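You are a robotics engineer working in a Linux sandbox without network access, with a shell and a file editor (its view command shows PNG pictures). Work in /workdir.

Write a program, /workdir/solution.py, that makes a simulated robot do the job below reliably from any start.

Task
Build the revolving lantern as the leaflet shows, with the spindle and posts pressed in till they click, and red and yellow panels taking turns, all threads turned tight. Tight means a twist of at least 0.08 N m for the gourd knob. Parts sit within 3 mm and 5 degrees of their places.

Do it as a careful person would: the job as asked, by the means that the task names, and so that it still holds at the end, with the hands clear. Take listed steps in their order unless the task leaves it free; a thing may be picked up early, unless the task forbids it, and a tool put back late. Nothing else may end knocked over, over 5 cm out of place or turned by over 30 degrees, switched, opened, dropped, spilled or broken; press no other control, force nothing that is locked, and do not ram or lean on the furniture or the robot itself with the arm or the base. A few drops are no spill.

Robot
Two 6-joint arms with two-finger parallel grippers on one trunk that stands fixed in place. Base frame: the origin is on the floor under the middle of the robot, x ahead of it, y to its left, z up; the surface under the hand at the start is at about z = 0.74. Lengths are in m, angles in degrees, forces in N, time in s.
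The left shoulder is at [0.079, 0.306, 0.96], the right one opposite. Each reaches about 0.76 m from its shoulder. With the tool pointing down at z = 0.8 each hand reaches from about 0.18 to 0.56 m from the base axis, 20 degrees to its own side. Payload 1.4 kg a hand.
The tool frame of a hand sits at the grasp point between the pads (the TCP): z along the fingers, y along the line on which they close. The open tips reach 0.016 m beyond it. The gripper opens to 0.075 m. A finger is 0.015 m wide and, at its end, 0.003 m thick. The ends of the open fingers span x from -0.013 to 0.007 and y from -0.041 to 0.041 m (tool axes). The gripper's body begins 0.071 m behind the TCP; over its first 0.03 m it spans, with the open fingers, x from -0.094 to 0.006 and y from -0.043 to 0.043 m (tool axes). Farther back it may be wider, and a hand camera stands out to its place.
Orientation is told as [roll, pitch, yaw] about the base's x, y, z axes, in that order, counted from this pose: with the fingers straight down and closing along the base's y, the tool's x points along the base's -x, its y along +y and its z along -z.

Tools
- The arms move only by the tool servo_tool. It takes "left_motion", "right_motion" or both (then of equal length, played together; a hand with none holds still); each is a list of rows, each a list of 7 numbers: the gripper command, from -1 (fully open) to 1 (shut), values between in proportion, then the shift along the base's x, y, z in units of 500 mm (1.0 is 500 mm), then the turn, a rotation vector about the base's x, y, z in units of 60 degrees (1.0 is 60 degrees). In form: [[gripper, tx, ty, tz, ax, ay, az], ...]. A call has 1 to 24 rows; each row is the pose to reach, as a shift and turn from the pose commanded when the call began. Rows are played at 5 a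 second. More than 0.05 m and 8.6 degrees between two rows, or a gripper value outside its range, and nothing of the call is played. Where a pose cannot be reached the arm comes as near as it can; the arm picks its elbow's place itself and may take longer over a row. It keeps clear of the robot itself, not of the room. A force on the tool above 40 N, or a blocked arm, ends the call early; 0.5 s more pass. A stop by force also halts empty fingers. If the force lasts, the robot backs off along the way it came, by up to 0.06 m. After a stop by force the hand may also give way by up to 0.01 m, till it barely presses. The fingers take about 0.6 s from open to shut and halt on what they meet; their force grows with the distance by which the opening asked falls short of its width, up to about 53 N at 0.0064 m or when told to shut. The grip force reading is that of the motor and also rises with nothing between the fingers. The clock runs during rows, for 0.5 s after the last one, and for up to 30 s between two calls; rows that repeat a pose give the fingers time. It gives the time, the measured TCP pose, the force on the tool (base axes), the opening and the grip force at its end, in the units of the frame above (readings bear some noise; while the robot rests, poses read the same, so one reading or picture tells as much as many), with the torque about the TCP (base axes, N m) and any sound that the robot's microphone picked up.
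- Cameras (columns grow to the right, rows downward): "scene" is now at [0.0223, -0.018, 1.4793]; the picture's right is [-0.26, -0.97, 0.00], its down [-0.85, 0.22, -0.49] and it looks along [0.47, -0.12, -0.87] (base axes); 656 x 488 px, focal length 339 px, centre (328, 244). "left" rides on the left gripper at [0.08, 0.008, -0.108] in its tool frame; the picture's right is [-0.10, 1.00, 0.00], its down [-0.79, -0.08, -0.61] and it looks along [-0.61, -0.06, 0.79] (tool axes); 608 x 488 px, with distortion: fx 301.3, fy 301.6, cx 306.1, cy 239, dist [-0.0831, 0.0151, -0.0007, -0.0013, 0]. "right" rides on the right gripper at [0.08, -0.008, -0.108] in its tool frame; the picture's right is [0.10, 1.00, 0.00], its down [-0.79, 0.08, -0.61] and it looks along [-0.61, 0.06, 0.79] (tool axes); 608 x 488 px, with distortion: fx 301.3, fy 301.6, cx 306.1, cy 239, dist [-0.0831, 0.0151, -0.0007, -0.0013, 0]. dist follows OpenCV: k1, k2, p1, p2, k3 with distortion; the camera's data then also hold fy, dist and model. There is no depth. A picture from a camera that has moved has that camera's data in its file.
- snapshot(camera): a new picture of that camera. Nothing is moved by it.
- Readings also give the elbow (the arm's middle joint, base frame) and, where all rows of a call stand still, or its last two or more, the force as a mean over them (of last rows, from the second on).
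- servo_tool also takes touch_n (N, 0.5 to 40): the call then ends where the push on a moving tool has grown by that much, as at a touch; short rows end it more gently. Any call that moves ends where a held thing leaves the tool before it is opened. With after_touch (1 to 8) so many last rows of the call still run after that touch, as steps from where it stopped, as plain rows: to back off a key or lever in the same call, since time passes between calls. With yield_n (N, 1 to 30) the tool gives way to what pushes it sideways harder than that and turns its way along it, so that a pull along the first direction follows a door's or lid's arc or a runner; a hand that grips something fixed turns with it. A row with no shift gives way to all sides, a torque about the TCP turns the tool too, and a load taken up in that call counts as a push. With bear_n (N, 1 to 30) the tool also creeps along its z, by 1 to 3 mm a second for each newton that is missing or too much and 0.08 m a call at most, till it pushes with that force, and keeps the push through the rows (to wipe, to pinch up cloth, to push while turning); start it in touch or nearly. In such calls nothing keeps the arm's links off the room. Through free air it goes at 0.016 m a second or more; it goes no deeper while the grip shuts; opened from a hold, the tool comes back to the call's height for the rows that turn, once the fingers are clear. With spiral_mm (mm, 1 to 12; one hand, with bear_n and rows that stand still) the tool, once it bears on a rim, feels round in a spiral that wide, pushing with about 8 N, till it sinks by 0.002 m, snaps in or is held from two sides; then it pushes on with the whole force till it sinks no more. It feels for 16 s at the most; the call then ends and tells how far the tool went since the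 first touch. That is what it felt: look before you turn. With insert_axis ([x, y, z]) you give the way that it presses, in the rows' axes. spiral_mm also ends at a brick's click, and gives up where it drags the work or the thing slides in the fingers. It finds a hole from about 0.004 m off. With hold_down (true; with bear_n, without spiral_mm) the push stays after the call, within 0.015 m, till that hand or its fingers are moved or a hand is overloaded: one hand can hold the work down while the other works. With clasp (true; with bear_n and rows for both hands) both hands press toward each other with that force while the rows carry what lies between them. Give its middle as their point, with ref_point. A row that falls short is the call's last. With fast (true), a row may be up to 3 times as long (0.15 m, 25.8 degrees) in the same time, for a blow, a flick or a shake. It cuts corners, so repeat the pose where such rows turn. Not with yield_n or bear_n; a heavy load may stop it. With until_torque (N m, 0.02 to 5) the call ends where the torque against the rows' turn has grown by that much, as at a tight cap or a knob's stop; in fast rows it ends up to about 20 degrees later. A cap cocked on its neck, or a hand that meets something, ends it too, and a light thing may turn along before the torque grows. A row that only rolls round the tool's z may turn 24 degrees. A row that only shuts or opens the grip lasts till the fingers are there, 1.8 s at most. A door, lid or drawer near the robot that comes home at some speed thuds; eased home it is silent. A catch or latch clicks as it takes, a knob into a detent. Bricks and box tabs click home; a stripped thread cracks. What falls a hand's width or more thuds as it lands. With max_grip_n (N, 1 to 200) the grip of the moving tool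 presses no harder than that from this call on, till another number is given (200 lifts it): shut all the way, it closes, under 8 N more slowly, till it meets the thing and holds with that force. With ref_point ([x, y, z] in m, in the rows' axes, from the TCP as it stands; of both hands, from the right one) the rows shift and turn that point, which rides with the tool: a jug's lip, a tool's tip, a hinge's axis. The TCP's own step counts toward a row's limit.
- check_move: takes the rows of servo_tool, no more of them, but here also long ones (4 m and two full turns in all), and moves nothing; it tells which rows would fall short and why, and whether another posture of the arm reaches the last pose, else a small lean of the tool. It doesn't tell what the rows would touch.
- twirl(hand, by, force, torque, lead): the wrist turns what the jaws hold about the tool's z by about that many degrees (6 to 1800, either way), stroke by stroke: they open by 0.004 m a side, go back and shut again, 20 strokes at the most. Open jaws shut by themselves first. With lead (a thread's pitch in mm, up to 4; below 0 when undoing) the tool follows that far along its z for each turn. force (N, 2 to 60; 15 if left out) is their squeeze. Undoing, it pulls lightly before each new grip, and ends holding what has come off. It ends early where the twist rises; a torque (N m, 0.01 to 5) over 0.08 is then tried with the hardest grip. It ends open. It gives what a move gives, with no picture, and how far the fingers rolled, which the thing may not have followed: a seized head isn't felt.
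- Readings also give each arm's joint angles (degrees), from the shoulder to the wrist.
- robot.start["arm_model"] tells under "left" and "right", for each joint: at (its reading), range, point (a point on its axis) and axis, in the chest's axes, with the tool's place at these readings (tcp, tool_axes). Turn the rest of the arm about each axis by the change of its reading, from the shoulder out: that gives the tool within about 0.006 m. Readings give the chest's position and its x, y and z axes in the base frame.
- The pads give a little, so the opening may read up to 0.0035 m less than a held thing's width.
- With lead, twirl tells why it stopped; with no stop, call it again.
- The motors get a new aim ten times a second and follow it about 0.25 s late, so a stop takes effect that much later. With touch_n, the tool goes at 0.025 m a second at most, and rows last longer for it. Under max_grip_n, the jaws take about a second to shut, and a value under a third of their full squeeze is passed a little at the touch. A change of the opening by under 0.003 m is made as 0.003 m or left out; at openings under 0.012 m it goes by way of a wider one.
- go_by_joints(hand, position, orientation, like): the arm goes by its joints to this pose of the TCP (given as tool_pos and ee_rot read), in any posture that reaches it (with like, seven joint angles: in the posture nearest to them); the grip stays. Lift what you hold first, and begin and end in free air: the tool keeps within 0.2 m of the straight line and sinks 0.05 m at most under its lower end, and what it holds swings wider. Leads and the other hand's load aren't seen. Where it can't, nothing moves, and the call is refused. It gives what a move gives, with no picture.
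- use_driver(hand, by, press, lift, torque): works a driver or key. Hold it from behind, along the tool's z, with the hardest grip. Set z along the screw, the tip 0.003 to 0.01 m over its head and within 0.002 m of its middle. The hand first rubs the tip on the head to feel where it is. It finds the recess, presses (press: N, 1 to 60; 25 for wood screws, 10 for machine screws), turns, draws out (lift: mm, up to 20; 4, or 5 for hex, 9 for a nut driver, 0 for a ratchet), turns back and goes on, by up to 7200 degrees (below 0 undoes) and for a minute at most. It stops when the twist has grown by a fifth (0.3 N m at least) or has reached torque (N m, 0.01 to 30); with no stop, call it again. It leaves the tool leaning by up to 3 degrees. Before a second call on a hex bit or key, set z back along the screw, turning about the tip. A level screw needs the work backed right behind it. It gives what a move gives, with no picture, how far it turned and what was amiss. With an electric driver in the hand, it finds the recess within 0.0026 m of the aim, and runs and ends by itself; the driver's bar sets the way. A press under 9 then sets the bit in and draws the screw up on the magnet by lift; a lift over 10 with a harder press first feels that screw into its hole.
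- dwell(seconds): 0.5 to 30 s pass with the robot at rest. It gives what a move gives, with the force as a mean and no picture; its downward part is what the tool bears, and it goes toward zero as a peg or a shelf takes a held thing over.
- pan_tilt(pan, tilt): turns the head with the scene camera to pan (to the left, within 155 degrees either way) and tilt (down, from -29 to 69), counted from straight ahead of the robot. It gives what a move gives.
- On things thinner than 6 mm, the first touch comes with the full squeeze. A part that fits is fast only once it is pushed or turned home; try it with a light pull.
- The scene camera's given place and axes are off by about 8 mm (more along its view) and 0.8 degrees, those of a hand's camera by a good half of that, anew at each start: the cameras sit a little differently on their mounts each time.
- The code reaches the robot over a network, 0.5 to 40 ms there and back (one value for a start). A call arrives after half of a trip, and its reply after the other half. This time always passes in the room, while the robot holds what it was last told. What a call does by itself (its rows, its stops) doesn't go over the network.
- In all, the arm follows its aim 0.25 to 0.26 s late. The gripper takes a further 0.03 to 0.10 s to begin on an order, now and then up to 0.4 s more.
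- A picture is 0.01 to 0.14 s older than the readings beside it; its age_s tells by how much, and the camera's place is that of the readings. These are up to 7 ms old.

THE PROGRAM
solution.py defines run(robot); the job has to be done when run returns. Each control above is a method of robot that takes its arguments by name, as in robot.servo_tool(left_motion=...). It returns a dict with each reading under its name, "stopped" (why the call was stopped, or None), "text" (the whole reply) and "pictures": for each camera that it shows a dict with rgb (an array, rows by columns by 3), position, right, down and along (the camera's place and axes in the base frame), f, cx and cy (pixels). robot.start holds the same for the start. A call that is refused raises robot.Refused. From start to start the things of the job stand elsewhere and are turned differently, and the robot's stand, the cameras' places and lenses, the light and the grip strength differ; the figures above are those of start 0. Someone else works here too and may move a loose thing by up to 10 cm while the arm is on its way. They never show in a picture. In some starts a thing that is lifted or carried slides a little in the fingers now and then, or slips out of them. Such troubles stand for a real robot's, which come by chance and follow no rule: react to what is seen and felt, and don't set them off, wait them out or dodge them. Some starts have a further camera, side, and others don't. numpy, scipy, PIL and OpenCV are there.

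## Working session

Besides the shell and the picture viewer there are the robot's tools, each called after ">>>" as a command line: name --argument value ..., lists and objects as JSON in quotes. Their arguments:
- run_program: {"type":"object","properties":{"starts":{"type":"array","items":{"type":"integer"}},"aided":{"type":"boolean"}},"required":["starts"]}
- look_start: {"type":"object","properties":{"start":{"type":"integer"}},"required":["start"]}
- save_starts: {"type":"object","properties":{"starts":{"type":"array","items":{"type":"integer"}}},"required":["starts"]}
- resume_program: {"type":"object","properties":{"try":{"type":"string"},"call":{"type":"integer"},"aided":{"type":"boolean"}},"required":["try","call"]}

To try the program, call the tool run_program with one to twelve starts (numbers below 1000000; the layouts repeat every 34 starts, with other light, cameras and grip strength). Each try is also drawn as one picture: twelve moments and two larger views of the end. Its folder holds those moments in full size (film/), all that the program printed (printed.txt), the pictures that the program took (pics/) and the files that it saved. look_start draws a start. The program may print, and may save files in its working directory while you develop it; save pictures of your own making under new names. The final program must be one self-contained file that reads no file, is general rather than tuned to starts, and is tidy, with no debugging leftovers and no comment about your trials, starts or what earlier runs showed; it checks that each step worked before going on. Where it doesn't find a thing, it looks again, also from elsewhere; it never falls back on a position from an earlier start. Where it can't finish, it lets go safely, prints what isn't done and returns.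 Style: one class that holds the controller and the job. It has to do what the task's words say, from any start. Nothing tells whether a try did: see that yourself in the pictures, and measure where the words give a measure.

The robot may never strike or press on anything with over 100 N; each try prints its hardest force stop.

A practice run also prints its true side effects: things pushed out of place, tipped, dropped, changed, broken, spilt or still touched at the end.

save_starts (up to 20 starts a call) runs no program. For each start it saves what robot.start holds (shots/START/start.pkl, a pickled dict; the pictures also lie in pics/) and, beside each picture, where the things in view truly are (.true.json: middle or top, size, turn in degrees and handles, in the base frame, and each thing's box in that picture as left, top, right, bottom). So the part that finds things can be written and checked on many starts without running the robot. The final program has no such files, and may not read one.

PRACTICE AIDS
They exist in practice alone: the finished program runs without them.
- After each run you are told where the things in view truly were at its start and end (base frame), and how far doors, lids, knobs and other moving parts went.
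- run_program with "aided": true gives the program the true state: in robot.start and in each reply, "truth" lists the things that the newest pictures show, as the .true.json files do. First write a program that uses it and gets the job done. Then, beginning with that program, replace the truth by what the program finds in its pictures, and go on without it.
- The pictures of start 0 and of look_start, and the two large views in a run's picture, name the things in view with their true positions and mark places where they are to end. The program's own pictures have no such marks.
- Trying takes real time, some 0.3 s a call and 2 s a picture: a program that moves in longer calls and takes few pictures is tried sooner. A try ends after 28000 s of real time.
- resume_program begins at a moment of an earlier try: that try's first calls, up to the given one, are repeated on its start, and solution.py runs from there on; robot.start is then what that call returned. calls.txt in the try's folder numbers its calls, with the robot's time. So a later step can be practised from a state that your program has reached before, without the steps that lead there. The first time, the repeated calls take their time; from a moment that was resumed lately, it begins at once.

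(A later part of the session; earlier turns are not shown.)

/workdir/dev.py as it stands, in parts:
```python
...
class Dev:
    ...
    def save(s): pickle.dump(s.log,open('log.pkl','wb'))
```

>>> run_program --starts '[395,396,397,398,399,400,401,402,403,404,405,406]'

```text
start 395: the program ran to its end; ended at 738 s after 651 calls; force stops 0; side effects: none; picture: runs/035_start395/film.png
truly, at the start (base frame, m): lantern base middle [0.353, 0.009, 0.756], turned 179.0 degrees; candle ring middle [0.626, -0.41, 0.756], turned -111.0 degrees; paper rotor middle [0.321, -0.355, 0.778], turned 90.0 degrees; red lantern panel middle [0.51, -0.172, 0.81], turned 0.0 degrees; yellow lantern panel middle [0.51, -0.256, 0.81], turned 0.0 degrees; red lantern panel middle [0.51, -0.21, 0.81], turned 0.0 degrees; yellow lantern panel middle [0.51, -0.298, 0.81], turned 0.0 degrees; red lantern panel middle [0.51, -0.336, 0.81], turned 0.0 degrees; yellow lantern panel middle [0.51, -0.378, 0.81], turned 0.0 degrees; lantern crown middle [0.364, 0.327, 0.762], turned -88.0 degrees; lantern spindle middle [0.515, 0.16, 0.806], turned -90.0 degrees; grooved post middle [0.515, 0.4, 0.824], turned -90.0 degrees; grooved post middle [0.515, 0.36, 0.824], turned -90.0 degrees; grooved post middle [0.515, 0.32, 0.824], turned -90.0 degrees; grooved post middle [0.515, 0.28, 0.824], turned -90.0 degrees; grooved post middle [0.515, 0.24, 0.824], turned -90.0 degrees
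truly, at the end (base frame, m): lantern base middle [0.321, -0.047, 0.756], turned 164.0 degrees; candle ring middle [0.321, -0.047, 0.775], turned 30.0 degrees; paper rotor middle [0.32, -0.047, 0.857], turned 151.0 degrees; red lantern panel middle [0.266, 0.009, 0.835], turned 44.0 degrees; yellow lantern panel middle [0.246, -0.067, 0.835], turned 104.0 degrees; red lantern panel middle [0.3, -0.122, 0.835], turned -16.0 degrees; yellow lantern panel middle [0.376, -0.103, 0.835], turned 44.0 degrees; red lantern panel middle [0.396, -0.027, 0.835], turned 104.0 degrees; yellow lantern panel middle [0.342, 0.028, 0.835], turned -16.0 degrees; lantern crown middle [0.321, -0.047, 0.923], turned -136.0 degrees; grooved post middle [0.298, 0.04, 0.837], turned -136.0 degrees; grooved post middle [0.385, 0.016, 0.837], turned -75.0 degrees; grooved post middle [0.234, -0.023, 0.837], turned -76.0 degrees; grooved post middle [0.407, -0.072, 0.837], turned -75.0 degrees; grooved post middle [0.256, -0.11, 0.837], turned -75.0 degrees; grooved post middle [0.343, -0.135, 0.837], turned -75.0 degrees
Trouble: the knob has slipped out of the fingers.
Trouble: the ring is not where it was.
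Trouble: the knob is not where it was.
Trouble: the knob is not where it was.
Trouble: the knob is not where it was.
The lantern is built.

start 396: the program ran to its end; ended at 672 s after 573 calls; force stops 0; side effects: none; picture: runs/035_start396/film.png
truly, at the start (base frame, m): lantern base middle [0.41, -0.05, 0.756], turned -90.0 degrees; candle ring middle [0.387, -0.434, 0.756], turned 110.0 degrees; paper rotor middle [0.36, -0.248, 0.778], turned -107.0 degrees; red lantern panel middle [0.51, -0.222, 0.81], turned 0.0 degrees; yellow lantern panel middle [0.51, -0.306, 0.81], turned 0.0 degrees; red lantern panel middle [0.51, -0.26, 0.81], turned 0.0 degrees; yellow lantern panel middle [0.51, -0.348, 0.81], turned 0.0 degrees; red lantern panel middle [0.51, -0.386, 0.81], turned 0.0 degrees; yellow lantern panel middle [0.51, -0.428, 0.81], turned 0.0 degrees; lantern crown middle [0.361, 0.258, 0.762], turned -95.0 degrees; lantern spindle middle [0.515, 0.11, 0.806], turned -90.0 degrees; grooved post middle [0.515, 0.35, 0.824], turned -90.0 degrees; grooved post middle [0.515, 0.31, 0.824], turned -90.0 degrees; grooved post middle [0.515, 0.27, 0.824], turned -90.0 degrees; grooved post middle [0.515, 0.23, 0.824], turned -90.0 degrees; grooved post middle [0.515, 0.19, 0.824], turned -90.0 degrees
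truly, at the end (base frame, m): lantern base middle [0.326, -0.045, 0.756], turned -77.0 degrees; candle ring middle [0.327, -0.045, 0.775], turned 118.0 degrees; paper rotor middle [0.326, -0.045, 0.857], turned -63.0 degrees; red lantern panel middle [0.273, 0.012, 0.835], turned 43.0 degrees; yellow lantern panel middle [0.251, -0.064, 0.835], turned 104.0 degrees; red lantern panel middle [0.305, -0.12, 0.835], turned -16.0 degrees; yellow lantern panel middle [0.38, -0.101, 0.835], turned 43.0 degrees; red lantern panel middle [0.402, -0.027, 0.835], turned 103.0 degrees; yellow lantern panel middle [0.349, 0.03, 0.835], turned -16.0 degrees; lantern crown middle [0.326, -0.045, 0.923], turned -137.0 degrees; grooved post middle [0.305, 0.042, 0.837], turned -137.0 degrees; grooved post middle [0.392, 0.017, 0.837], turned -77.0 degrees; grooved post middle [0.24, -0.02, 0.837], turned -77.0 degrees; grooved post middle [0.413, -0.071, 0.837], turned -76.0 degrees; grooved post middle [0.261, -0.107, 0.837], turned -77.0 degrees; grooved post middle [0.347, -0.133, 0.837], turned -137.0 degrees
The lantern is built.

start 397: the program ran to its end; ended at 698 s after 605 calls; force stops 0; side effects: none; picture: runs/035_start397/film.png
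truly, at the start (base frame, m): lantern base middle [0.36, -0.05, 0.756], turned -90.0 degrees; candle ring middle [0.558, -0.415, 0.756], turned -26.0 degrees; paper rotor middle [0.283, -0.27, 0.778], turned 2.0 degrees; red lantern panel middle [0.46, -0.222, 0.81], turned 0.0 degrees; yellow lantern panel middle [0.46, -0.306, 0.81], turned 0.0 degrees; red lantern panel middle [0.46, -0.26, 0.81], turned 0.0 degrees; yellow lantern panel middle [0.46, -0.348, 0.81], turned 0.0 degrees; red lantern panel middle [0.46, -0.386, 0.81], turned 0.0 degrees; yellow lantern panel middle [0.46, -0.428, 0.81], turned 0.0 degrees; lantern crown middle [0.285, 0.241, 0.762], turned -89.0 degrees; lantern spindle middle [0.465, 0.11, 0.806], turned -90.0 degrees; grooved post middle [0.465, 0.35, 0.824], turned -90.0 degrees; grooved post middle [0.465, 0.31, 0.824], turned -90.0 degrees; grooved post middle [0.465, 0.27, 0.824], turned -90.0 degrees; grooved post middle [0.465, 0.23, 0.824], turned -90.0 degrees; grooved post middle [0.465, 0.19, 0.824], turned -90.0 degrees
truly, at the end (base frame, m): lantern base middle [0.319, -0.049, 0.756], turned -77.0 degrees; candle ring middle [0.319, -0.048, 0.775], turned -77.0 degrees; paper rotor middle [0.319, -0.049, 0.857], turned 43.0 degrees; red lantern panel middle [0.297, -0.123, 0.835], turned -17.0 degrees; yellow lantern panel middle [0.243, -0.066, 0.835], turned 103.0 degrees; red lantern panel middle [0.395, -0.031, 0.835], turned 103.0 degrees; yellow lantern panel middle [0.372, -0.106, 0.835], turned 43.0 degrees; red lantern panel middle [0.267, 0.009, 0.835], turned 42.0 degrees; yellow lantern panel middle [0.343, 0.025, 0.835], turned -17.0 degrees; lantern crown middle [0.319, -0.049, 0.923], turned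 162.0 degrees; grooved post middle [0.299, 0.039, 0.837], turned -138.0 degrees; grooved post middle [0.385, 0.012, 0.837], turned -77.0 degrees; grooved post middle [0.233, -0.022, 0.837], turned -138.0 degrees; grooved post middle [0.405, -0.076, 0.837], turned -76.0 degrees; grooved post middle [0.253, -0.11, 0.837], turned -77.0 degrees; grooved post middle [0.339, -0.137, 0.837], turned 163.0 degrees
Trouble: the crown is not where it was.
The lantern is built.

start 398: the program ran to its end; ended at 684 s after 599 calls; force stops 0; side effects: none; picture: runs/035_start398/film.png
truly, at the start (base frame, m): lantern base middle [0.358, -0.045, 0.756], turned 79.0 degrees; candle ring middle [0.682, -0.39, 0.756], turned 104.0 degrees; paper rotor middle [0.356, -0.271, 0.778], turned -77.0 degrees; red lantern panel middle [0.51, -0.222, 0.81], turned 0.0 degrees; yellow lantern panel middle [0.51, -0.306, 0.81], turned 0.0 degrees; red lantern panel middle [0.51, -0.26, 0.81], turned 0.0 degrees; yellow lantern panel middle [0.51, -0.348, 0.81], turned 0.0 degrees; red lantern panel middle [0.51, -0.386, 0.81], turned 0.0 degrees; yellow lantern panel middle [0.51, -0.428, 0.81], turned 0.0 degrees; lantern crown middle [0.343, 0.27, 0.762], turned -105.0 degrees; lantern spindle middle [0.515, 0.11, 0.806], turned -90.0 degrees; grooved post middle [0.515, 0.35, 0.824], turned -90.0 degrees; grooved post middle [0.515, 0.31, 0.824], turned -90.0 degrees; grooved post middle [0.515, 0.27, 0.824], turned -90.0 degrees; grooved post middle [0.515, 0.23, 0.824], turned -90.0 degrees; grooved post middle [0.515, 0.19, 0.824], turned -90.0 degrees
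truly, at the end (base frame, m): lantern base middle [0.321, -0.058, 0.756], turned 102.0 degrees; paper rotor middle [0.321, -0.058, 0.857], turned -34.0 degrees; red lantern panel middle [0.298, -0.133, 0.835], turned -17.0 degrees; yellow lantern panel middle [0.345, 0.016, 0.835], turned -18.0 degrees; red lantern panel middle [0.268, 0.0, 0.835], turned 42.0 degrees; yellow lantern panel middle [0.374, -0.116, 0.835], turned 42.0 degrees; red lantern panel middle [0.398, -0.041, 0.835], turned 102.0 degrees; yellow lantern panel middle [0.245, -0.075, 0.835], turned 102.0 degrees; lantern crown middle [0.321, -0.059, 0.923], turned -138.0 degrees; lantern spindle middle [0.321, -0.058, 0.822], turned -152.0 degrees; grooved post middle [0.302, 0.029, 0.837], turned -137.0 degrees; grooved post middle [0.388, 0.002, 0.837], turned -77.0 degrees; grooved post middle [0.235, -0.031, 0.837], turned -138.0 degrees; grooved post middle [0.407, -0.086, 0.837], turned -77.0 degrees; grooved post middle [0.255, -0.119, 0.837], turned -78.0 degrees; grooved post middle [0.341, -0.146, 0.837], turned -138.0 degrees
Trouble: the panel 3 does not seem to sit right.
The lantern is built.

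start 399: the program ran to its end; ended at 709 s after 622 calls; force stops 0; side effects: none; picture: runs/035_start399/film.png
truly, at the start (base frame, m): lantern base middle [0.38, -0.008, 0.756], turned -81.0 degrees; candle ring middle [0.307, -0.364, 0.756], turned 60.0 degrees; paper rotor middle [0.352, -0.23, 0.778], turned 164.0 degrees; red lantern panel middle [0.51, -0.172, 0.81], turned 0.0 degrees; yellow lantern panel middle [0.51, -0.256, 0.81], turned 0.0 degrees; red lantern panel middle [0.51, -0.21, 0.81], turned 0.0 degrees; yellow lantern panel middle [0.51, -0.298, 0.81], turned 0.0 degrees; red lantern panel middle [0.51, -0.336, 0.81], turned 0.0 degrees; yellow lantern panel middle [0.51, -0.378, 0.81], turned 0.0 degrees; lantern crown middle [0.346, 0.318, 0.762], turned -101.0 degrees; lantern spindle middle [0.515, 0.16, 0.806], turned -90.0 degrees; grooved post middle [0.515, 0.4, 0.824], turned -90.0 degrees; grooved post middle [0.515, 0.36, 0.824], turned -90.0 degrees; grooved post middle [0.515, 0.32, 0.824], turned -90.0 degrees; grooved post middle [0.515, 0.28, 0.824], turned -90.0 degrees; grooved post middle [0.515, 0.24, 0.824], turned -90.0 degrees
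truly, at the end (base frame, m): lantern base middle [0.309, -0.048, 0.756], turned -74.0 degrees; candle ring middle [0.31, -0.048, 0.775], turned 61.0 degrees; paper rotor middle [0.31, -0.048, 0.857], turned -164.0 degrees; red lantern panel middle [0.234, -0.07, 0.835], turned 106.0 degrees; yellow lantern panel middle [0.384, -0.026, 0.835], turned 106.0 degrees; red lantern panel middle [0.366, -0.102, 0.835], turned 46.0 degrees; yellow lantern panel middle [0.254, 0.007, 0.835], turned 46.0 degrees; red lantern panel middle [0.328, 0.028, 0.835], turned -14.0 degrees; yellow lantern panel middle [0.291, -0.124, 0.835], turned -14.0 degrees; lantern crown middle [0.309, -0.048, 0.923], turned -135.0 degrees; lantern spindle middle [0.309, -0.048, 0.822], turned -149.0 degrees; grooved post middle [0.285, 0.039, 0.837], turned -135.0 degrees; grooved post middle [0.372, 0.017, 0.837], turned 166.0 degrees; grooved post middle [0.222, -0.026, 0.837], turned -74.0 degrees; grooved post middle [0.396, -0.07, 0.837], turned -75.0 degrees; grooved post middle [0.247, -0.113, 0.837], turned -74.0 degrees
The lantern is built.

start 400: the program ran to its end; ended at 683 s after 604 calls; force stops 0; side effects: none; picture: runs/035_start400/film.png
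truly, at the start (base frame, m): lantern base middle [0.396, -0.013, 0.756], turned 103.0 degrees; candle ring middle [0.603, -0.469, 0.756], turned 158.0 degrees; paper rotor middle [0.284, -0.269, 0.778], turned -89.0 degrees; red lantern panel middle [0.51, -0.172, 0.81], turned 0.0 degrees; yellow lantern panel middle [0.51, -0.256, 0.81], turned 0.0 degrees; red lantern panel middle [0.51, -0.21, 0.81], turned 0.0 degrees; yellow lantern panel middle [0.51, -0.298, 0.81], turned 0.0 degrees; red lantern panel middle [0.51, -0.336, 0.81], turned 0.0 degrees; yellow lantern panel middle [0.51, -0.378, 0.81], turned 0.0 degrees; lantern crown middle [0.337, 0.306, 0.762], turned -79.0 degrees; lantern spindle middle [0.515, 0.16, 0.806], turned -90.0 degrees; grooved post middle [0.515, 0.4, 0.824], turned -90.0 degrees; grooved post middle [0.515, 0.36, 0.824], turned -90.0 degrees; grooved post middle [0.515, 0.32, 0.824], turned -90.0 degrees; grooved post middle [0.515, 0.28, 0.824], turned -90.0 degrees; grooved post middle [0.515, 0.24, 0.824], turned -90.0 degrees
truly, at the end (base frame, m): lantern base middle [0.317, -0.041, 0.756], turned 104.0 degrees; candle ring middle [0.317, -0.041, 0.775], turned 149.0 degrees; paper rotor middle [0.316, -0.041, 0.857], turned -44.0 degrees; red lantern panel middle [0.296, -0.116, 0.835], turned -16.0 degrees; yellow lantern panel middle [0.338, 0.034, 0.835], turned -16.0 degrees; red lantern panel middle [0.263, 0.015, 0.835], turned 44.0 degrees; yellow lantern panel middle [0.371, -0.097, 0.835], turned 44.0 degrees; red lantern panel middle [0.392, -0.022, 0.835], turned 104.0 degrees; yellow lantern panel middle [0.241, -0.06, 0.835], turned 104.0 degrees; lantern crown middle [0.316, -0.041, 0.923], turned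 -137.0 degrees; grooved post middle [0.295, 0.046, 0.837], turned -136.0 degrees; grooved post middle [0.381, 0.021, 0.837], turned -76.0 degrees; grooved post middle [0.23, -0.016, 0.837], turned -76.0 degrees; grooved post middle [0.403, -0.066, 0.837], turned -76.0 degrees; grooved post middle [0.252, -0.104, 0.837], turned -75.0 degrees; grooved post middle [0.338, -0.128, 0.837], turned -76.0 degrees
Trouble: the panel 3 does not seem to sit right.
The lantern is built.

start 401: the program ran to its end; ended at 668 s after 592 calls; force stops 0; side effects: none; picture: runs/035_start401/film.png
truly, at the start (base frame, m): lantern base middle [0.36, -0.05, 0.756], turned -90.0 degrees; candle ring middle [0.326, -0.497, 0.756], turned -90.0 degrees; paper rotor middle [0.272, -0.27, 0.778], turned -100.0 degrees; red lantern panel middle [0.46, -0.222, 0.81], turned 0.0 degrees; yellow lantern panel middle [0.46, -0.306, 0.81], turned 0.0 degrees; red lantern panel middle [0.46, -0.26, 0.81], turned 0.0 degrees; yellow lantern panel middle [0.46, -0.348, 0.81], turned 0.0 degrees; red lantern panel middle [0.46, -0.386, 0.81], turned 0.0 degrees; yellow lantern panel middle [0.46, -0.428, 0.81], turned 0.0 degrees; lantern crown middle [0.307, 0.228, 0.762], turned -95.0 degrees; lantern spindle middle [0.465, 0.11, 0.806], turned -90.0 degrees; grooved post middle [0.465, 0.35, 0.824], turned -90.0 degrees; grooved post middle [0.465, 0.31, 0.824], turned -90.0 degrees; grooved post middle [0.465, 0.27, 0.824], turned -90.0 degrees; grooved post middle [0.465, 0.23, 0.824], turned -90.0 degrees; grooved post middle [0.465, 0.19, 0.824], turned -90.0 degrees
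truly, at the end (base frame, m): lantern base middle [0.313, -0.04, 0.756], turned -77.0 degrees; candle ring middle [0.312, -0.04, 0.775], turned 59.0 degrees; paper rotor middle [0.313, -0.041, 0.857], turned -72.0 degrees; red lantern panel middle [0.259, 0.017, 0.835], turned 43.0 degrees; yellow lantern panel middle [0.336, 0.035, 0.835], turned -16.0 degrees; red lantern panel middle [0.291, -0.115, 0.835], turned -17.0 degrees; yellow lantern panel middle [0.367, -0.097, 0.835], turned 43.0 degrees; red lantern panel middle [0.388, -0.022, 0.835], turned 103.0 degrees; yellow lantern panel middle [0.237, -0.058, 0.835], turned 103.0 degrees; lantern crown middle [0.313, -0.04, 0.923], turned -137.0 degrees; lantern spindle middle [0.313, -0.04, 0.822], turned -136.0 degrees; grooved post middle [0.292, 0.047, 0.837], turned -137.0 degrees; grooved post middle [0.378, 0.022, 0.837], turned -77.0 degrees; grooved post middle [0.226, -0.014, 0.837], turned -77.0 degrees; grooved post middle [0.399, -0.066, 0.837], turned -77.0 degrees; grooved post middle [0.247, -0.102, 0.837], turned -77.0 degrees
The lantern is built.

start 402: the program ran to its end; ended at 690 s after 618 calls; force stops 0; side effects: none; picture: runs/035_start402/film.png
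truly, at the start (base frame, m): lantern base middle [0.377, -0.033, 0.756], turned 89.0 degrees; candle ring middle [0.313, -0.436, 0.756], turned -93.0 degrees; paper rotor middle [0.277, -0.243, 0.778], turned 55.0 degrees; red lantern panel middle [0.46, -0.222, 0.81], turned 0.0 degrees; yellow lantern panel middle [0.46, -0.306, 0.81], turned 0.0 degrees; red lantern panel middle [0.46, -0.26, 0.81], turned 0.0 degrees; yellow lantern panel middle [0.46, -0.348, 0.81], turned 0.0 degrees; red lantern panel middle [0.46, -0.386, 0.81], turned 0.0 degrees; yellow lantern panel middle [0.46, -0.428, 0.81], turned 0.0 degrees; lantern crown middle [0.267, 0.25, 0.762], turned -96.0 degrees; lantern spindle middle [0.465, 0.11, 0.806], turned -90.0 degrees; grooved post middle [0.465, 0.35, 0.824], turned -90.0 degrees; grooved post middle [0.465, 0.31, 0.824], turned -90.0 degrees; grooved post middle [0.465, 0.27, 0.824], turned -90.0 degrees; grooved post middle [0.465, 0.23, 0.824], turned -90.0 degrees; grooved post middle [0.465, 0.19, 0.824], turned -90.0 degrees
truly, at the end (base frame, m): lantern base middle [0.334, -0.046, 0.756], turned 103.0 degrees; paper rotor middle [0.334, -0.046, 0.857], turned 97.0 degrees; red lantern panel middle [0.312, -0.121, 0.835], turned -17.0 degrees; yellow lantern panel middle [0.357, 0.029, 0.835], turned -17.0 degrees; red lantern panel middle [0.281, 0.01, 0.835], turned 43.0 degrees; yellow lantern panel middle [0.388, -0.103, 0.835], turned 43.0 degrees; red lantern panel middle [0.41, -0.029, 0.835], turned 103.0 degrees; yellow lantern panel middle [0.259, -0.063, 0.835], turned 103.0 degrees; lantern crown middle [0.334, -0.046, 0.923], turned -78.0 degrees; grooved post middle [0.314, 0.041, 0.837], turned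 -137.0 degrees; grooved post middle [0.4, 0.015, 0.837], turned -77.0 degrees; grooved post middle [0.248, -0.02, 0.837], turned -77.0 degrees; grooved post middle [0.42, -0.073, 0.837], turned -77.0 degrees; grooved post middle [0.268, -0.108, 0.837], turned -77.0 degrees; grooved post middle [0.354, -0.134, 0.837], turned 163.0 degrees; gourd knob middle [0.334, -0.046, 0.957], turned 108.0 degrees
Trouble: the panel 3 does not go home.
The lantern is built.

start 403: the program ran to its end; ended at 682 s after 597 calls; force stops 0; side effects: none; picture: runs/035_start403/film.png
truly, at the start (base frame, m): lantern base middle [0.41, -0.06, 0.756], turned 9.0 degrees; candle ring middle [0.357, -0.393, 0.756], turned 116.0 degrees; paper rotor middle [0.295, -0.26, 0.778], turned 101.0 degrees; red lantern panel middle [0.46, -0.222, 0.81], turned 0.0 degrees; yellow lantern panel middle [0.46, -0.306, 0.81], turned 0.0 degrees; red lantern panel middle [0.46, -0.26, 0.81], turned 0.0 degrees; yellow lantern panel middle [0.46, -0.348, 0.81], turned 0.0 degrees; red lantern panel middle [0.46, -0.386, 0.81], turned 0.0 degrees; yellow lantern panel middle [0.46, -0.428, 0.81], turned 0.0 degrees; lantern crown middle [0.304, 0.264, 0.762], turned -93.0 degrees; lantern spindle middle [0.465, 0.11, 0.806], turned -90.0 degrees; grooved post middle [0.465, 0.35, 0.824], turned -90.0 degrees; grooved post middle [0.465, 0.31, 0.824], turned -90.0 degrees; grooved post middle [0.465, 0.27, 0.824], turned -90.0 degrees; grooved post middle [0.465, 0.23, 0.824], turned -90.0 degrees; grooved post middle [0.465, 0.19, 0.824], turned -90.0 degrees
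truly, at the end (base frame, m): lantern base middle [0.311, -0.055, 0.756], turned -17.0 degrees; candle ring middle [0.312, -0.054, 0.775], turned 178.0 degrees; paper rotor middle [0.312, -0.055, 0.857], turned 130.0 degrees; red lantern panel middle [0.258, 0.003, 0.835], turned 43.0 degrees; yellow lantern panel middle [0.334, 0.02, 0.835], turned -17.0 degrees; red lantern panel middle [0.387, -0.038, 0.835], turned 103.0 degrees; yellow lantern panel middle [0.365, -0.111, 0.835], turned 43.0 degrees; red lantern panel middle [0.289, -0.129, 0.835], turned -17.0 degrees; yellow lantern panel middle [0.236, -0.072, 0.835], turned 103.0 degrees; lantern crown middle [0.311, -0.055, 0.923], turned -137.0 degrees; grooved post middle [0.291, 0.033, 0.837], turned -137.0 degrees; grooved post middle [0.377, 0.007, 0.837], turned -77.0 degrees; grooved post middle [0.225, -0.029, 0.837], turned -78.0 degrees; grooved post middle [0.397, -0.081, 0.837], turned -77.0 degrees; grooved post middle [0.246, -0.116, 0.837], turned -77.0 degrees; grooved post middle [0.332, -0.143, 0.837], turned -77.0 degrees
The lantern is built.

start 404: the program ran to its end; ended at 749 s after 637 calls; force stops 0; side effects: none; picture: runs/035_start404/film.png
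truly, at the start (base frame, m): lantern base middle [0.405, 0.058, 0.756], turned -163.0 degrees; candle ring middle [0.603, -0.225, 0.756], turned -29.0 degrees; paper rotor middle [0.326, -0.239, 0.778], turned 15.0 degrees; red lantern panel middle [0.51, -0.122, 0.81], turned 0.0 degrees; yellow lantern panel middle [0.51, -0.206, 0.81], turned 0.0 degrees; red lantern panel middle [0.51, -0.16, 0.81], turned 0.0 degrees; yellow lantern panel middle [0.51, -0.248, 0.81], turned 0.0 degrees; red lantern panel middle [0.51, -0.286, 0.81], turned 0.0 degrees; yellow lantern panel middle [0.51, -0.328, 0.81], turned 0.0 degrees; lantern crown middle [0.305, 0.329, 0.762], turned -91.0 degrees; lantern spindle middle [0.515, 0.21, 0.806], turned -90.0 degrees; grooved post middle [0.515, 0.45, 0.824], turned -90.0 degrees; grooved post middle [0.515, 0.41, 0.824], turned -90.0 degrees; grooved post middle [0.515, 0.37, 0.824], turned -90.0 degrees; grooved post middle [0.515, 0.33, 0.824], turned -90.0 degrees; grooved post middle [0.515, 0.29, 0.824], turned -90.0 degrees
truly, at the end (base frame, m): lantern base middle [0.331, -0.048, 0.756], turned -136.0 degrees; candle ring middle [0.331, -0.048, 0.775], turned -31.0 degrees; paper rotor middle [0.331, -0.048, 0.857], turned 42.0 degrees; red lantern panel middle [0.386, -0.104, 0.835], turned 44.0 degrees; yellow lantern panel middle [0.31, -0.124, 0.835], turned -16.0 degrees; red lantern panel middle [0.256, -0.068, 0.835], turned 104.0 degrees; yellow lantern panel middle [0.277, 0.008, 0.835], turned 44.0 degrees; red lantern panel middle [0.353, 0.027, 0.835], turned -16.0 degrees; yellow lantern panel middle [0.407, -0.029, 0.835], turned 104.0 degrees; lantern crown middle [0.331, -0.048, 0.923], turned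 164.0 degrees; grooved post middle [0.309, 0.039, 0.837], turned -136.0 degrees; grooved post middle [0.395, 0.015, 0.837], turned 164.0 degrees; grooved post middle [0.244, -0.024, 0.837], turned -75.0 degrees; grooved post middle [0.418, -0.073, 0.837], turned -76.0 degrees; grooved post middle [0.267, -0.111, 0.837], turned -76.0 degrees; grooved post middle [0.353, -0.135, 0.837], turned 163.0 degrees
The lantern is built.

start 405: the program ran to its end; ended at 699 s after 610 calls; force stops 0; side effects: none; picture: runs/035_start405/film.png
truly, at the start (base frame, m): lantern base middle [0.434, -0.004, 0.756], turned 113.0 degrees; candle ring middle [0.433, -0.461, 0.756], turned -37.0 degrees; paper rotor middle [0.343, -0.272, 0.778], turned -30.0 degrees; red lantern panel middle [0.51, -0.172, 0.81], turned 0.0 degrees; yellow lantern panel middle [0.51, -0.256, 0.81], turned 0.0 degrees; red lantern panel middle [0.51, -0.21, 0.81], turned 0.0 degrees; yellow lantern panel middle [0.51, -0.298, 0.81], turned 0.0 degrees; red lantern panel middle [0.51, -0.336, 0.81], turned 0.0 degrees; yellow lantern panel middle [0.51, -0.378, 0.81], turned 0.0 degrees; lantern crown middle [0.349, 0.31, 0.762], turned -84.0 degrees; lantern spindle middle [0.515, 0.16, 0.806], turned -90.0 degrees; grooved post middle [0.515, 0.4, 0.824], turned -90.0 degrees; grooved post middle [0.515, 0.36, 0.824], turned -90.0 degrees; grooved post middle [0.515, 0.32, 0.824], turned -90.0 degrees; grooved post middle [0.515, 0.28, 0.824], turned -90.0 degrees; grooved post middle [0.515, 0.24, 0.824], turned -90.0 degrees
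truly, at the end (base frame, m): lantern base middle [0.32, -0.046, 0.756], turned 105.0 degrees; candle ring middle [0.321, -0.046, 0.775], turned 15.0 degrees; paper rotor middle [0.321, -0.046, 0.857], turned 13.0 degrees; red lantern panel middle [0.301, -0.121, 0.835], turned -15.0 degrees; yellow lantern panel middle [0.246, -0.067, 0.835], turned 105.0 degrees; red lantern panel middle [0.266, 0.009, 0.835], turned 45.0 degrees; yellow lantern panel middle [0.376, -0.101, 0.835], turned 45.0 degrees; red lantern panel middle [0.396, -0.026, 0.835], turned 105.0 degrees; yellow lantern panel middle [0.341, 0.029, 0.835], turned -15.0 degrees; lantern crown middle [0.321, -0.046, 0.923], turned -136.0 degrees; lantern spindle middle [0.321, -0.046, 0.822], turned -135.0 degrees; grooved post middle [0.297, 0.041, 0.837], turned -135.0 degrees; grooved post middle [0.384, 0.017, 0.837], turned -75.0 degrees; grooved post middle [0.234, -0.023, 0.837], turned -135.0 degrees; grooved post middle [0.407, -0.07, 0.837], turned -76.0 degrees; grooved post middle [0.257, -0.11, 0.837], turned -76.0 degrees
Trouble: the knob has slipped out of the fingers.
The lantern is built.

start 406: the program ran to its end; ended at 730 s after 632 calls; force stops 0; side effects: none; picture: runs/035_start406/film.png
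truly, at the start (base frame, m): lantern base middle [0.287, -0.092, 0.756], turned 15.0 degrees; candle ring middle [0.437, -0.56, 0.756], turned 121.0 degrees; paper rotor middle [0.306, -0.436, 0.778], turned 8.0 degrees; red lantern panel middle [0.46, -0.272, 0.81], turned 0.0 degrees; yellow lantern panel middle [0.46, -0.356, 0.81], turned 0.0 degrees; red lantern panel middle [0.46, -0.31, 0.81], turned 0.0 degrees; yellow lantern panel middle [0.46, -0.398, 0.81], turned 0.0 degrees; red lantern panel middle [0.46, -0.436, 0.81], turned 0.0 degrees; yellow lantern panel middle [0.46, -0.478, 0.81], turned 0.0 degrees; lantern crown middle [0.276, 0.222, 0.762], turned -79.0 degrees; lantern spindle middle [0.465, 0.06, 0.806], turned -90.0 degrees; grooved post middle [0.465, 0.3, 0.824], turned -90.0 degrees; grooved post middle [0.465, 0.26, 0.824], turned -90.0 degrees; grooved post middle [0.465, 0.22, 0.824], turned -90.0 degrees; grooved post middle [0.465, 0.18, 0.824], turned -90.0 degrees; grooved post middle [0.465, 0.14, 0.824], turned -90.0 degrees
truly, at the end (base frame, m): lantern base middle [0.331, -0.051, 0.756], turned 28.0 degrees; candle ring middle [0.332, -0.051, 0.775], turned -167.0 degrees; paper rotor middle [0.331, -0.05, 0.857], turned 66.0 degrees; red lantern panel middle [0.368, -0.119, 0.835], turned 28.0 degrees; yellow lantern panel middle [0.29, -0.116, 0.835], turned -32.0 degrees; red lantern panel middle [0.253, -0.048, 0.835], turned 88.0 degrees; yellow lantern panel middle [0.295, 0.019, 0.835], turned 28.0 degrees; red lantern panel middle [0.373, 0.015, 0.835], turned 148.0 degrees; yellow lantern panel middle [0.409, -0.053, 0.835], turned 88.0 degrees; lantern crown middle [0.331, -0.051, 0.923], turned -93.0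 degrees; lantern spindle middle [0.331, -0.051, 0.822], turned -152.0 degrees; grooved post middle [0.335, 0.039, 0.837], turned -152.0 degrees; grooved post middle [0.255, -0.003, 0.837], turned -93.0 degrees; grooved post middle [0.411, -0.009, 0.837], turned -93.0 degrees; grooved post middle [0.252, -0.093, 0.837], turned -93.0 degrees; grooved post middle [0.408, -0.098, 0.837], turned 147.0 degrees
The lantern is built.
```

```bash
cd /workdir && cmp solution.py final.py && wc -l solution.py && ls runs | tail -20 && ls runs/035_start395 runs/035_start395/film && ls runs/035_start395/pics | tail -8
```

```text
2077 solution.py
034_start387
034_start388
034_start389
034_start390
034_start391
034_start392
034_start393
034_start394
035_start395
035_start396
035_start397
035_start398
035_start399
035_start400
035_start401
035_start402
035_start403
035_start404
035_start405
035_start406
runs/035_start395:
calls.txt
film
film.png
pics
printed.txt
solution.py

runs/035_start395/film:
00_0s.png
01_37s.png
02_59s.png
03_97s.png
04_139s.png
05_193s.png
06_239s.png
07_331s.png
08_459s.png
09_580s.png
10_648s.png
11_738s.png
675_right.json
675_right.png
676_left.json
676_left.png
698_right.json
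698_right.png
699_left.json
699_left.png
```

```bash
cd /workdir && python3 - <<'E'
from PIL import Image, ImageDraw
import glob,os
ims=[]
for s in range(395,407):
    f=sorted(glob.glob(f'runs/035_start{s}/film/11_*.png'))[-1]
    im=Image.open(f).convert('RGB'); print(s,im.size, Image.open(f'runs/035_start{s}/film.png').size)
E
for s in 395 396 397 398 399 400 401 402 403 404 405 406; do echo == $s; cat runs/035_start$s/printed.txt; done
```

```text
395 (640, 400) (1280, 1000)
396 (640, 400) (1280, 1000)
397 (640, 400) (1280, 1000)
398 (640, 400) (1280, 1000)
399 (640, 400) (1280, 1000)
400 (640, 400) (1280, 1000)
401 (640, 400) (1280, 1000)
402 (640, 400) (1280, 1000)
403 (640, 400) (1280, 1000)
404 (640, 400) (1280, 1000)
405 (640, 400) (1280, 1000)
406 (640, 400) (1280, 1000)
== 395
Trouble: the knob has slipped out of the fingers.
Trouble: the ring is not where it was.
Trouble: the knob is not where it was.
Trouble: the knob is not where it was.
Trouble: the knob is not where it was.
The lantern is built.
== 396
The lantern is built.
== 397
Trouble: the crown is not where it was.
The lantern is built.
== 398
Trouble: the panel 3 does not seem to sit right.
The lantern is built.
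== 399
The lantern is built.
== 400
Trouble: the panel 3 does not seem to sit right.
The lantern is built.
== 401
The lantern is built.
== 402
Trouble: the panel 3 does not go home.
The lantern is built.
== 403
The lantern is built.
== 404
The lantern is built.
== 405
Trouble: the knob has slipped out of the fingers.
The lantern is built.
== 406
The lantern is built.
```

View /workdir/runs/035_start395/film.png

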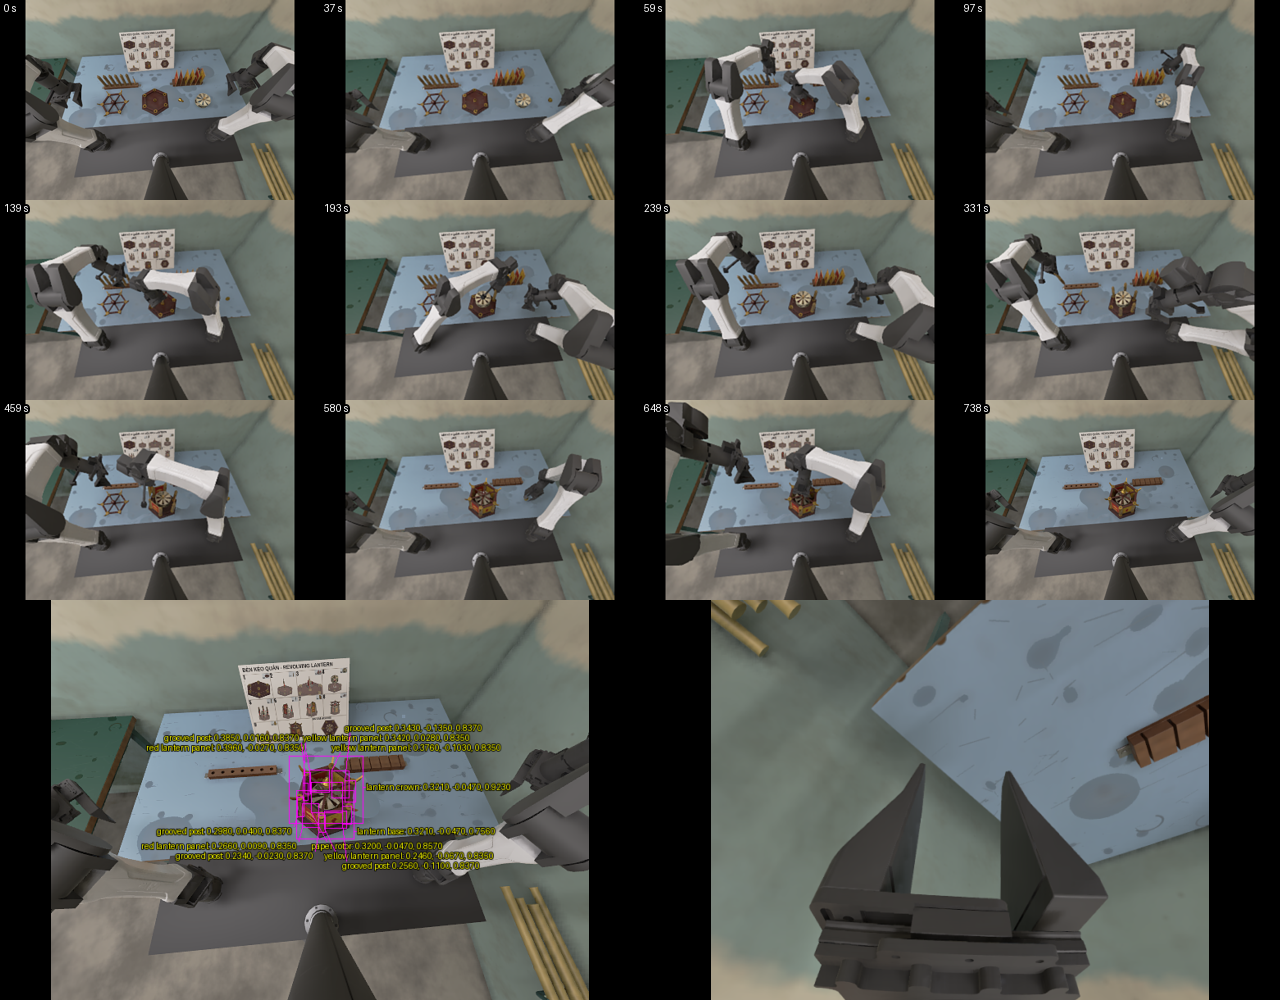

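```bash
cd /workdir && for s in 395 396 397 398 399 400 401 402 403 404 405 406; do echo "$s: $(ls runs/035_start$s/pics/*.png | tail -4 | xargs -n1 basename | tr '\n' ' ')"; done; tail -25 runs/035_start395/calls.txt | cut -c1-220; cat endsheet.py
```

```text
395: 675_right.png 676_left.png 698_right.png 699_left.png 
396: 601_right.png 602_left.png 619_right.png 620_left.png 
397: 630_right.png 631_left.png 650_right.png 651_left.png 
398: 621_right.png 622_left.png 644_right.png 645_left.png 
399: 644_right.png 645_left.png 667_right.png 668_left.png 
400: 619_right.png 620_left.png 650_right.png 651_left.png 
401: 616_right.png 617_left.png 637_right.png 638_left.png 
402: 651_right.png 652_left.png 663_right.png 664_left.png 
403: 624_right.png 625_left.png 643_right.png 644_left.png 
404: 663_right.png 664_left.png 683_right.png 684_left.png 
405: 633_right.png 634_left.png 655_right.png 656_left.png 
406: 663_right.png 664_left.png 679_right.png 680_left.png 
627 696.2 s snapshot
628 698.6 s servo_tool
629 702.3 s servo_tool
630 703.2 s servo_tool
631 706.0 s servo_tool
632 708.6 s servo_tool
633 712.5 s servo_tool
634 713.5 s servo_tool
635 716.2 s servo_tool
636 718.4 s servo_tool
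637 722.1 s servo_tool
638 722.8 s servo_tool
639 723.5 s servo_tool
640 724.3 s servo_tool
641 725.0 s servo_tool
642 725.7 s servo_tool
643 726.4 s servo_tool
644 727.2 s servo_tool
645 727.9 s servo_tool
646 728.8 s servo_tool
647 729.8 s servo_tool
648 729.9 s snapshot
649 729.9 s snapshot
650 734.0 s servo_tool
651 737.8 s servo_tool
from show import *
import re
ims=[]
for d in sorted(glob.glob('runs/%s_*'%sys.argv[1])):
    run=d.split('/')[1];n=int(sorted(glob.glob(d+'/post_*.pkl'))[-1][-7:-4]);b,vs,_=loadv(run,n);v=vs[-1]
    p=pixels_of(v,carry(placed(b.kit['crown']),[0,0,.0]));im=draw(v,[],2,np.r_[p-(80,75),p+(80,75)].round())
    im=cv2.resize(np.ascontiguousarray(im),(320,300));cv2.putText(im,run[-3:],(5,20),0,.6,(255,255,0),2);ims.append(im)
    L=[l for l in open(d+'/log.txt') if re.search(r'1rows g0 d\[-?0\.? +-?0\.? +-?0\.? *\] r\[ ?-?0\. +-?0\. +-1\.\]',l)]
    print(run,'knob z %.1f'%(b.kit['knob'].pose[2,3]*1000),[re.search(r'M\[.*?, .*?, (.*?)\]',l).group(1) for l in L[-4:]],b.pressed_in and len(b.pressed_in-{None}))
sheet(ims,4)
```

```bash
cd /workdir && python3 - <<'E'
from PIL import Image, ImageDraw
import glob,os
W,H=304,244
for part,starts in enumerate((range(395,401),range(401,407))):
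    sheet=Image.new('RGB',(608*3,488*2))
    for i,s in enumerate(starts):
        f=sorted(glob.glob(f'runs/035_start{s}/pics/*_left.png'))[-1]
        g=sorted(glob.glob(f'runs/035_start{s}/pics/*_right.png'))[-1]
        im=Image.open(f).convert('RGB')
        ImageDraw.Draw(im).text((5,5),f'{s} {os.path.basename(f)}',fill=(255,255,0))
        sheet.paste(im,((i%3)*608,(i//3)*488))
    sheet.save(f'v/end035_{part}.png')
E
```

```text
(no output)
```

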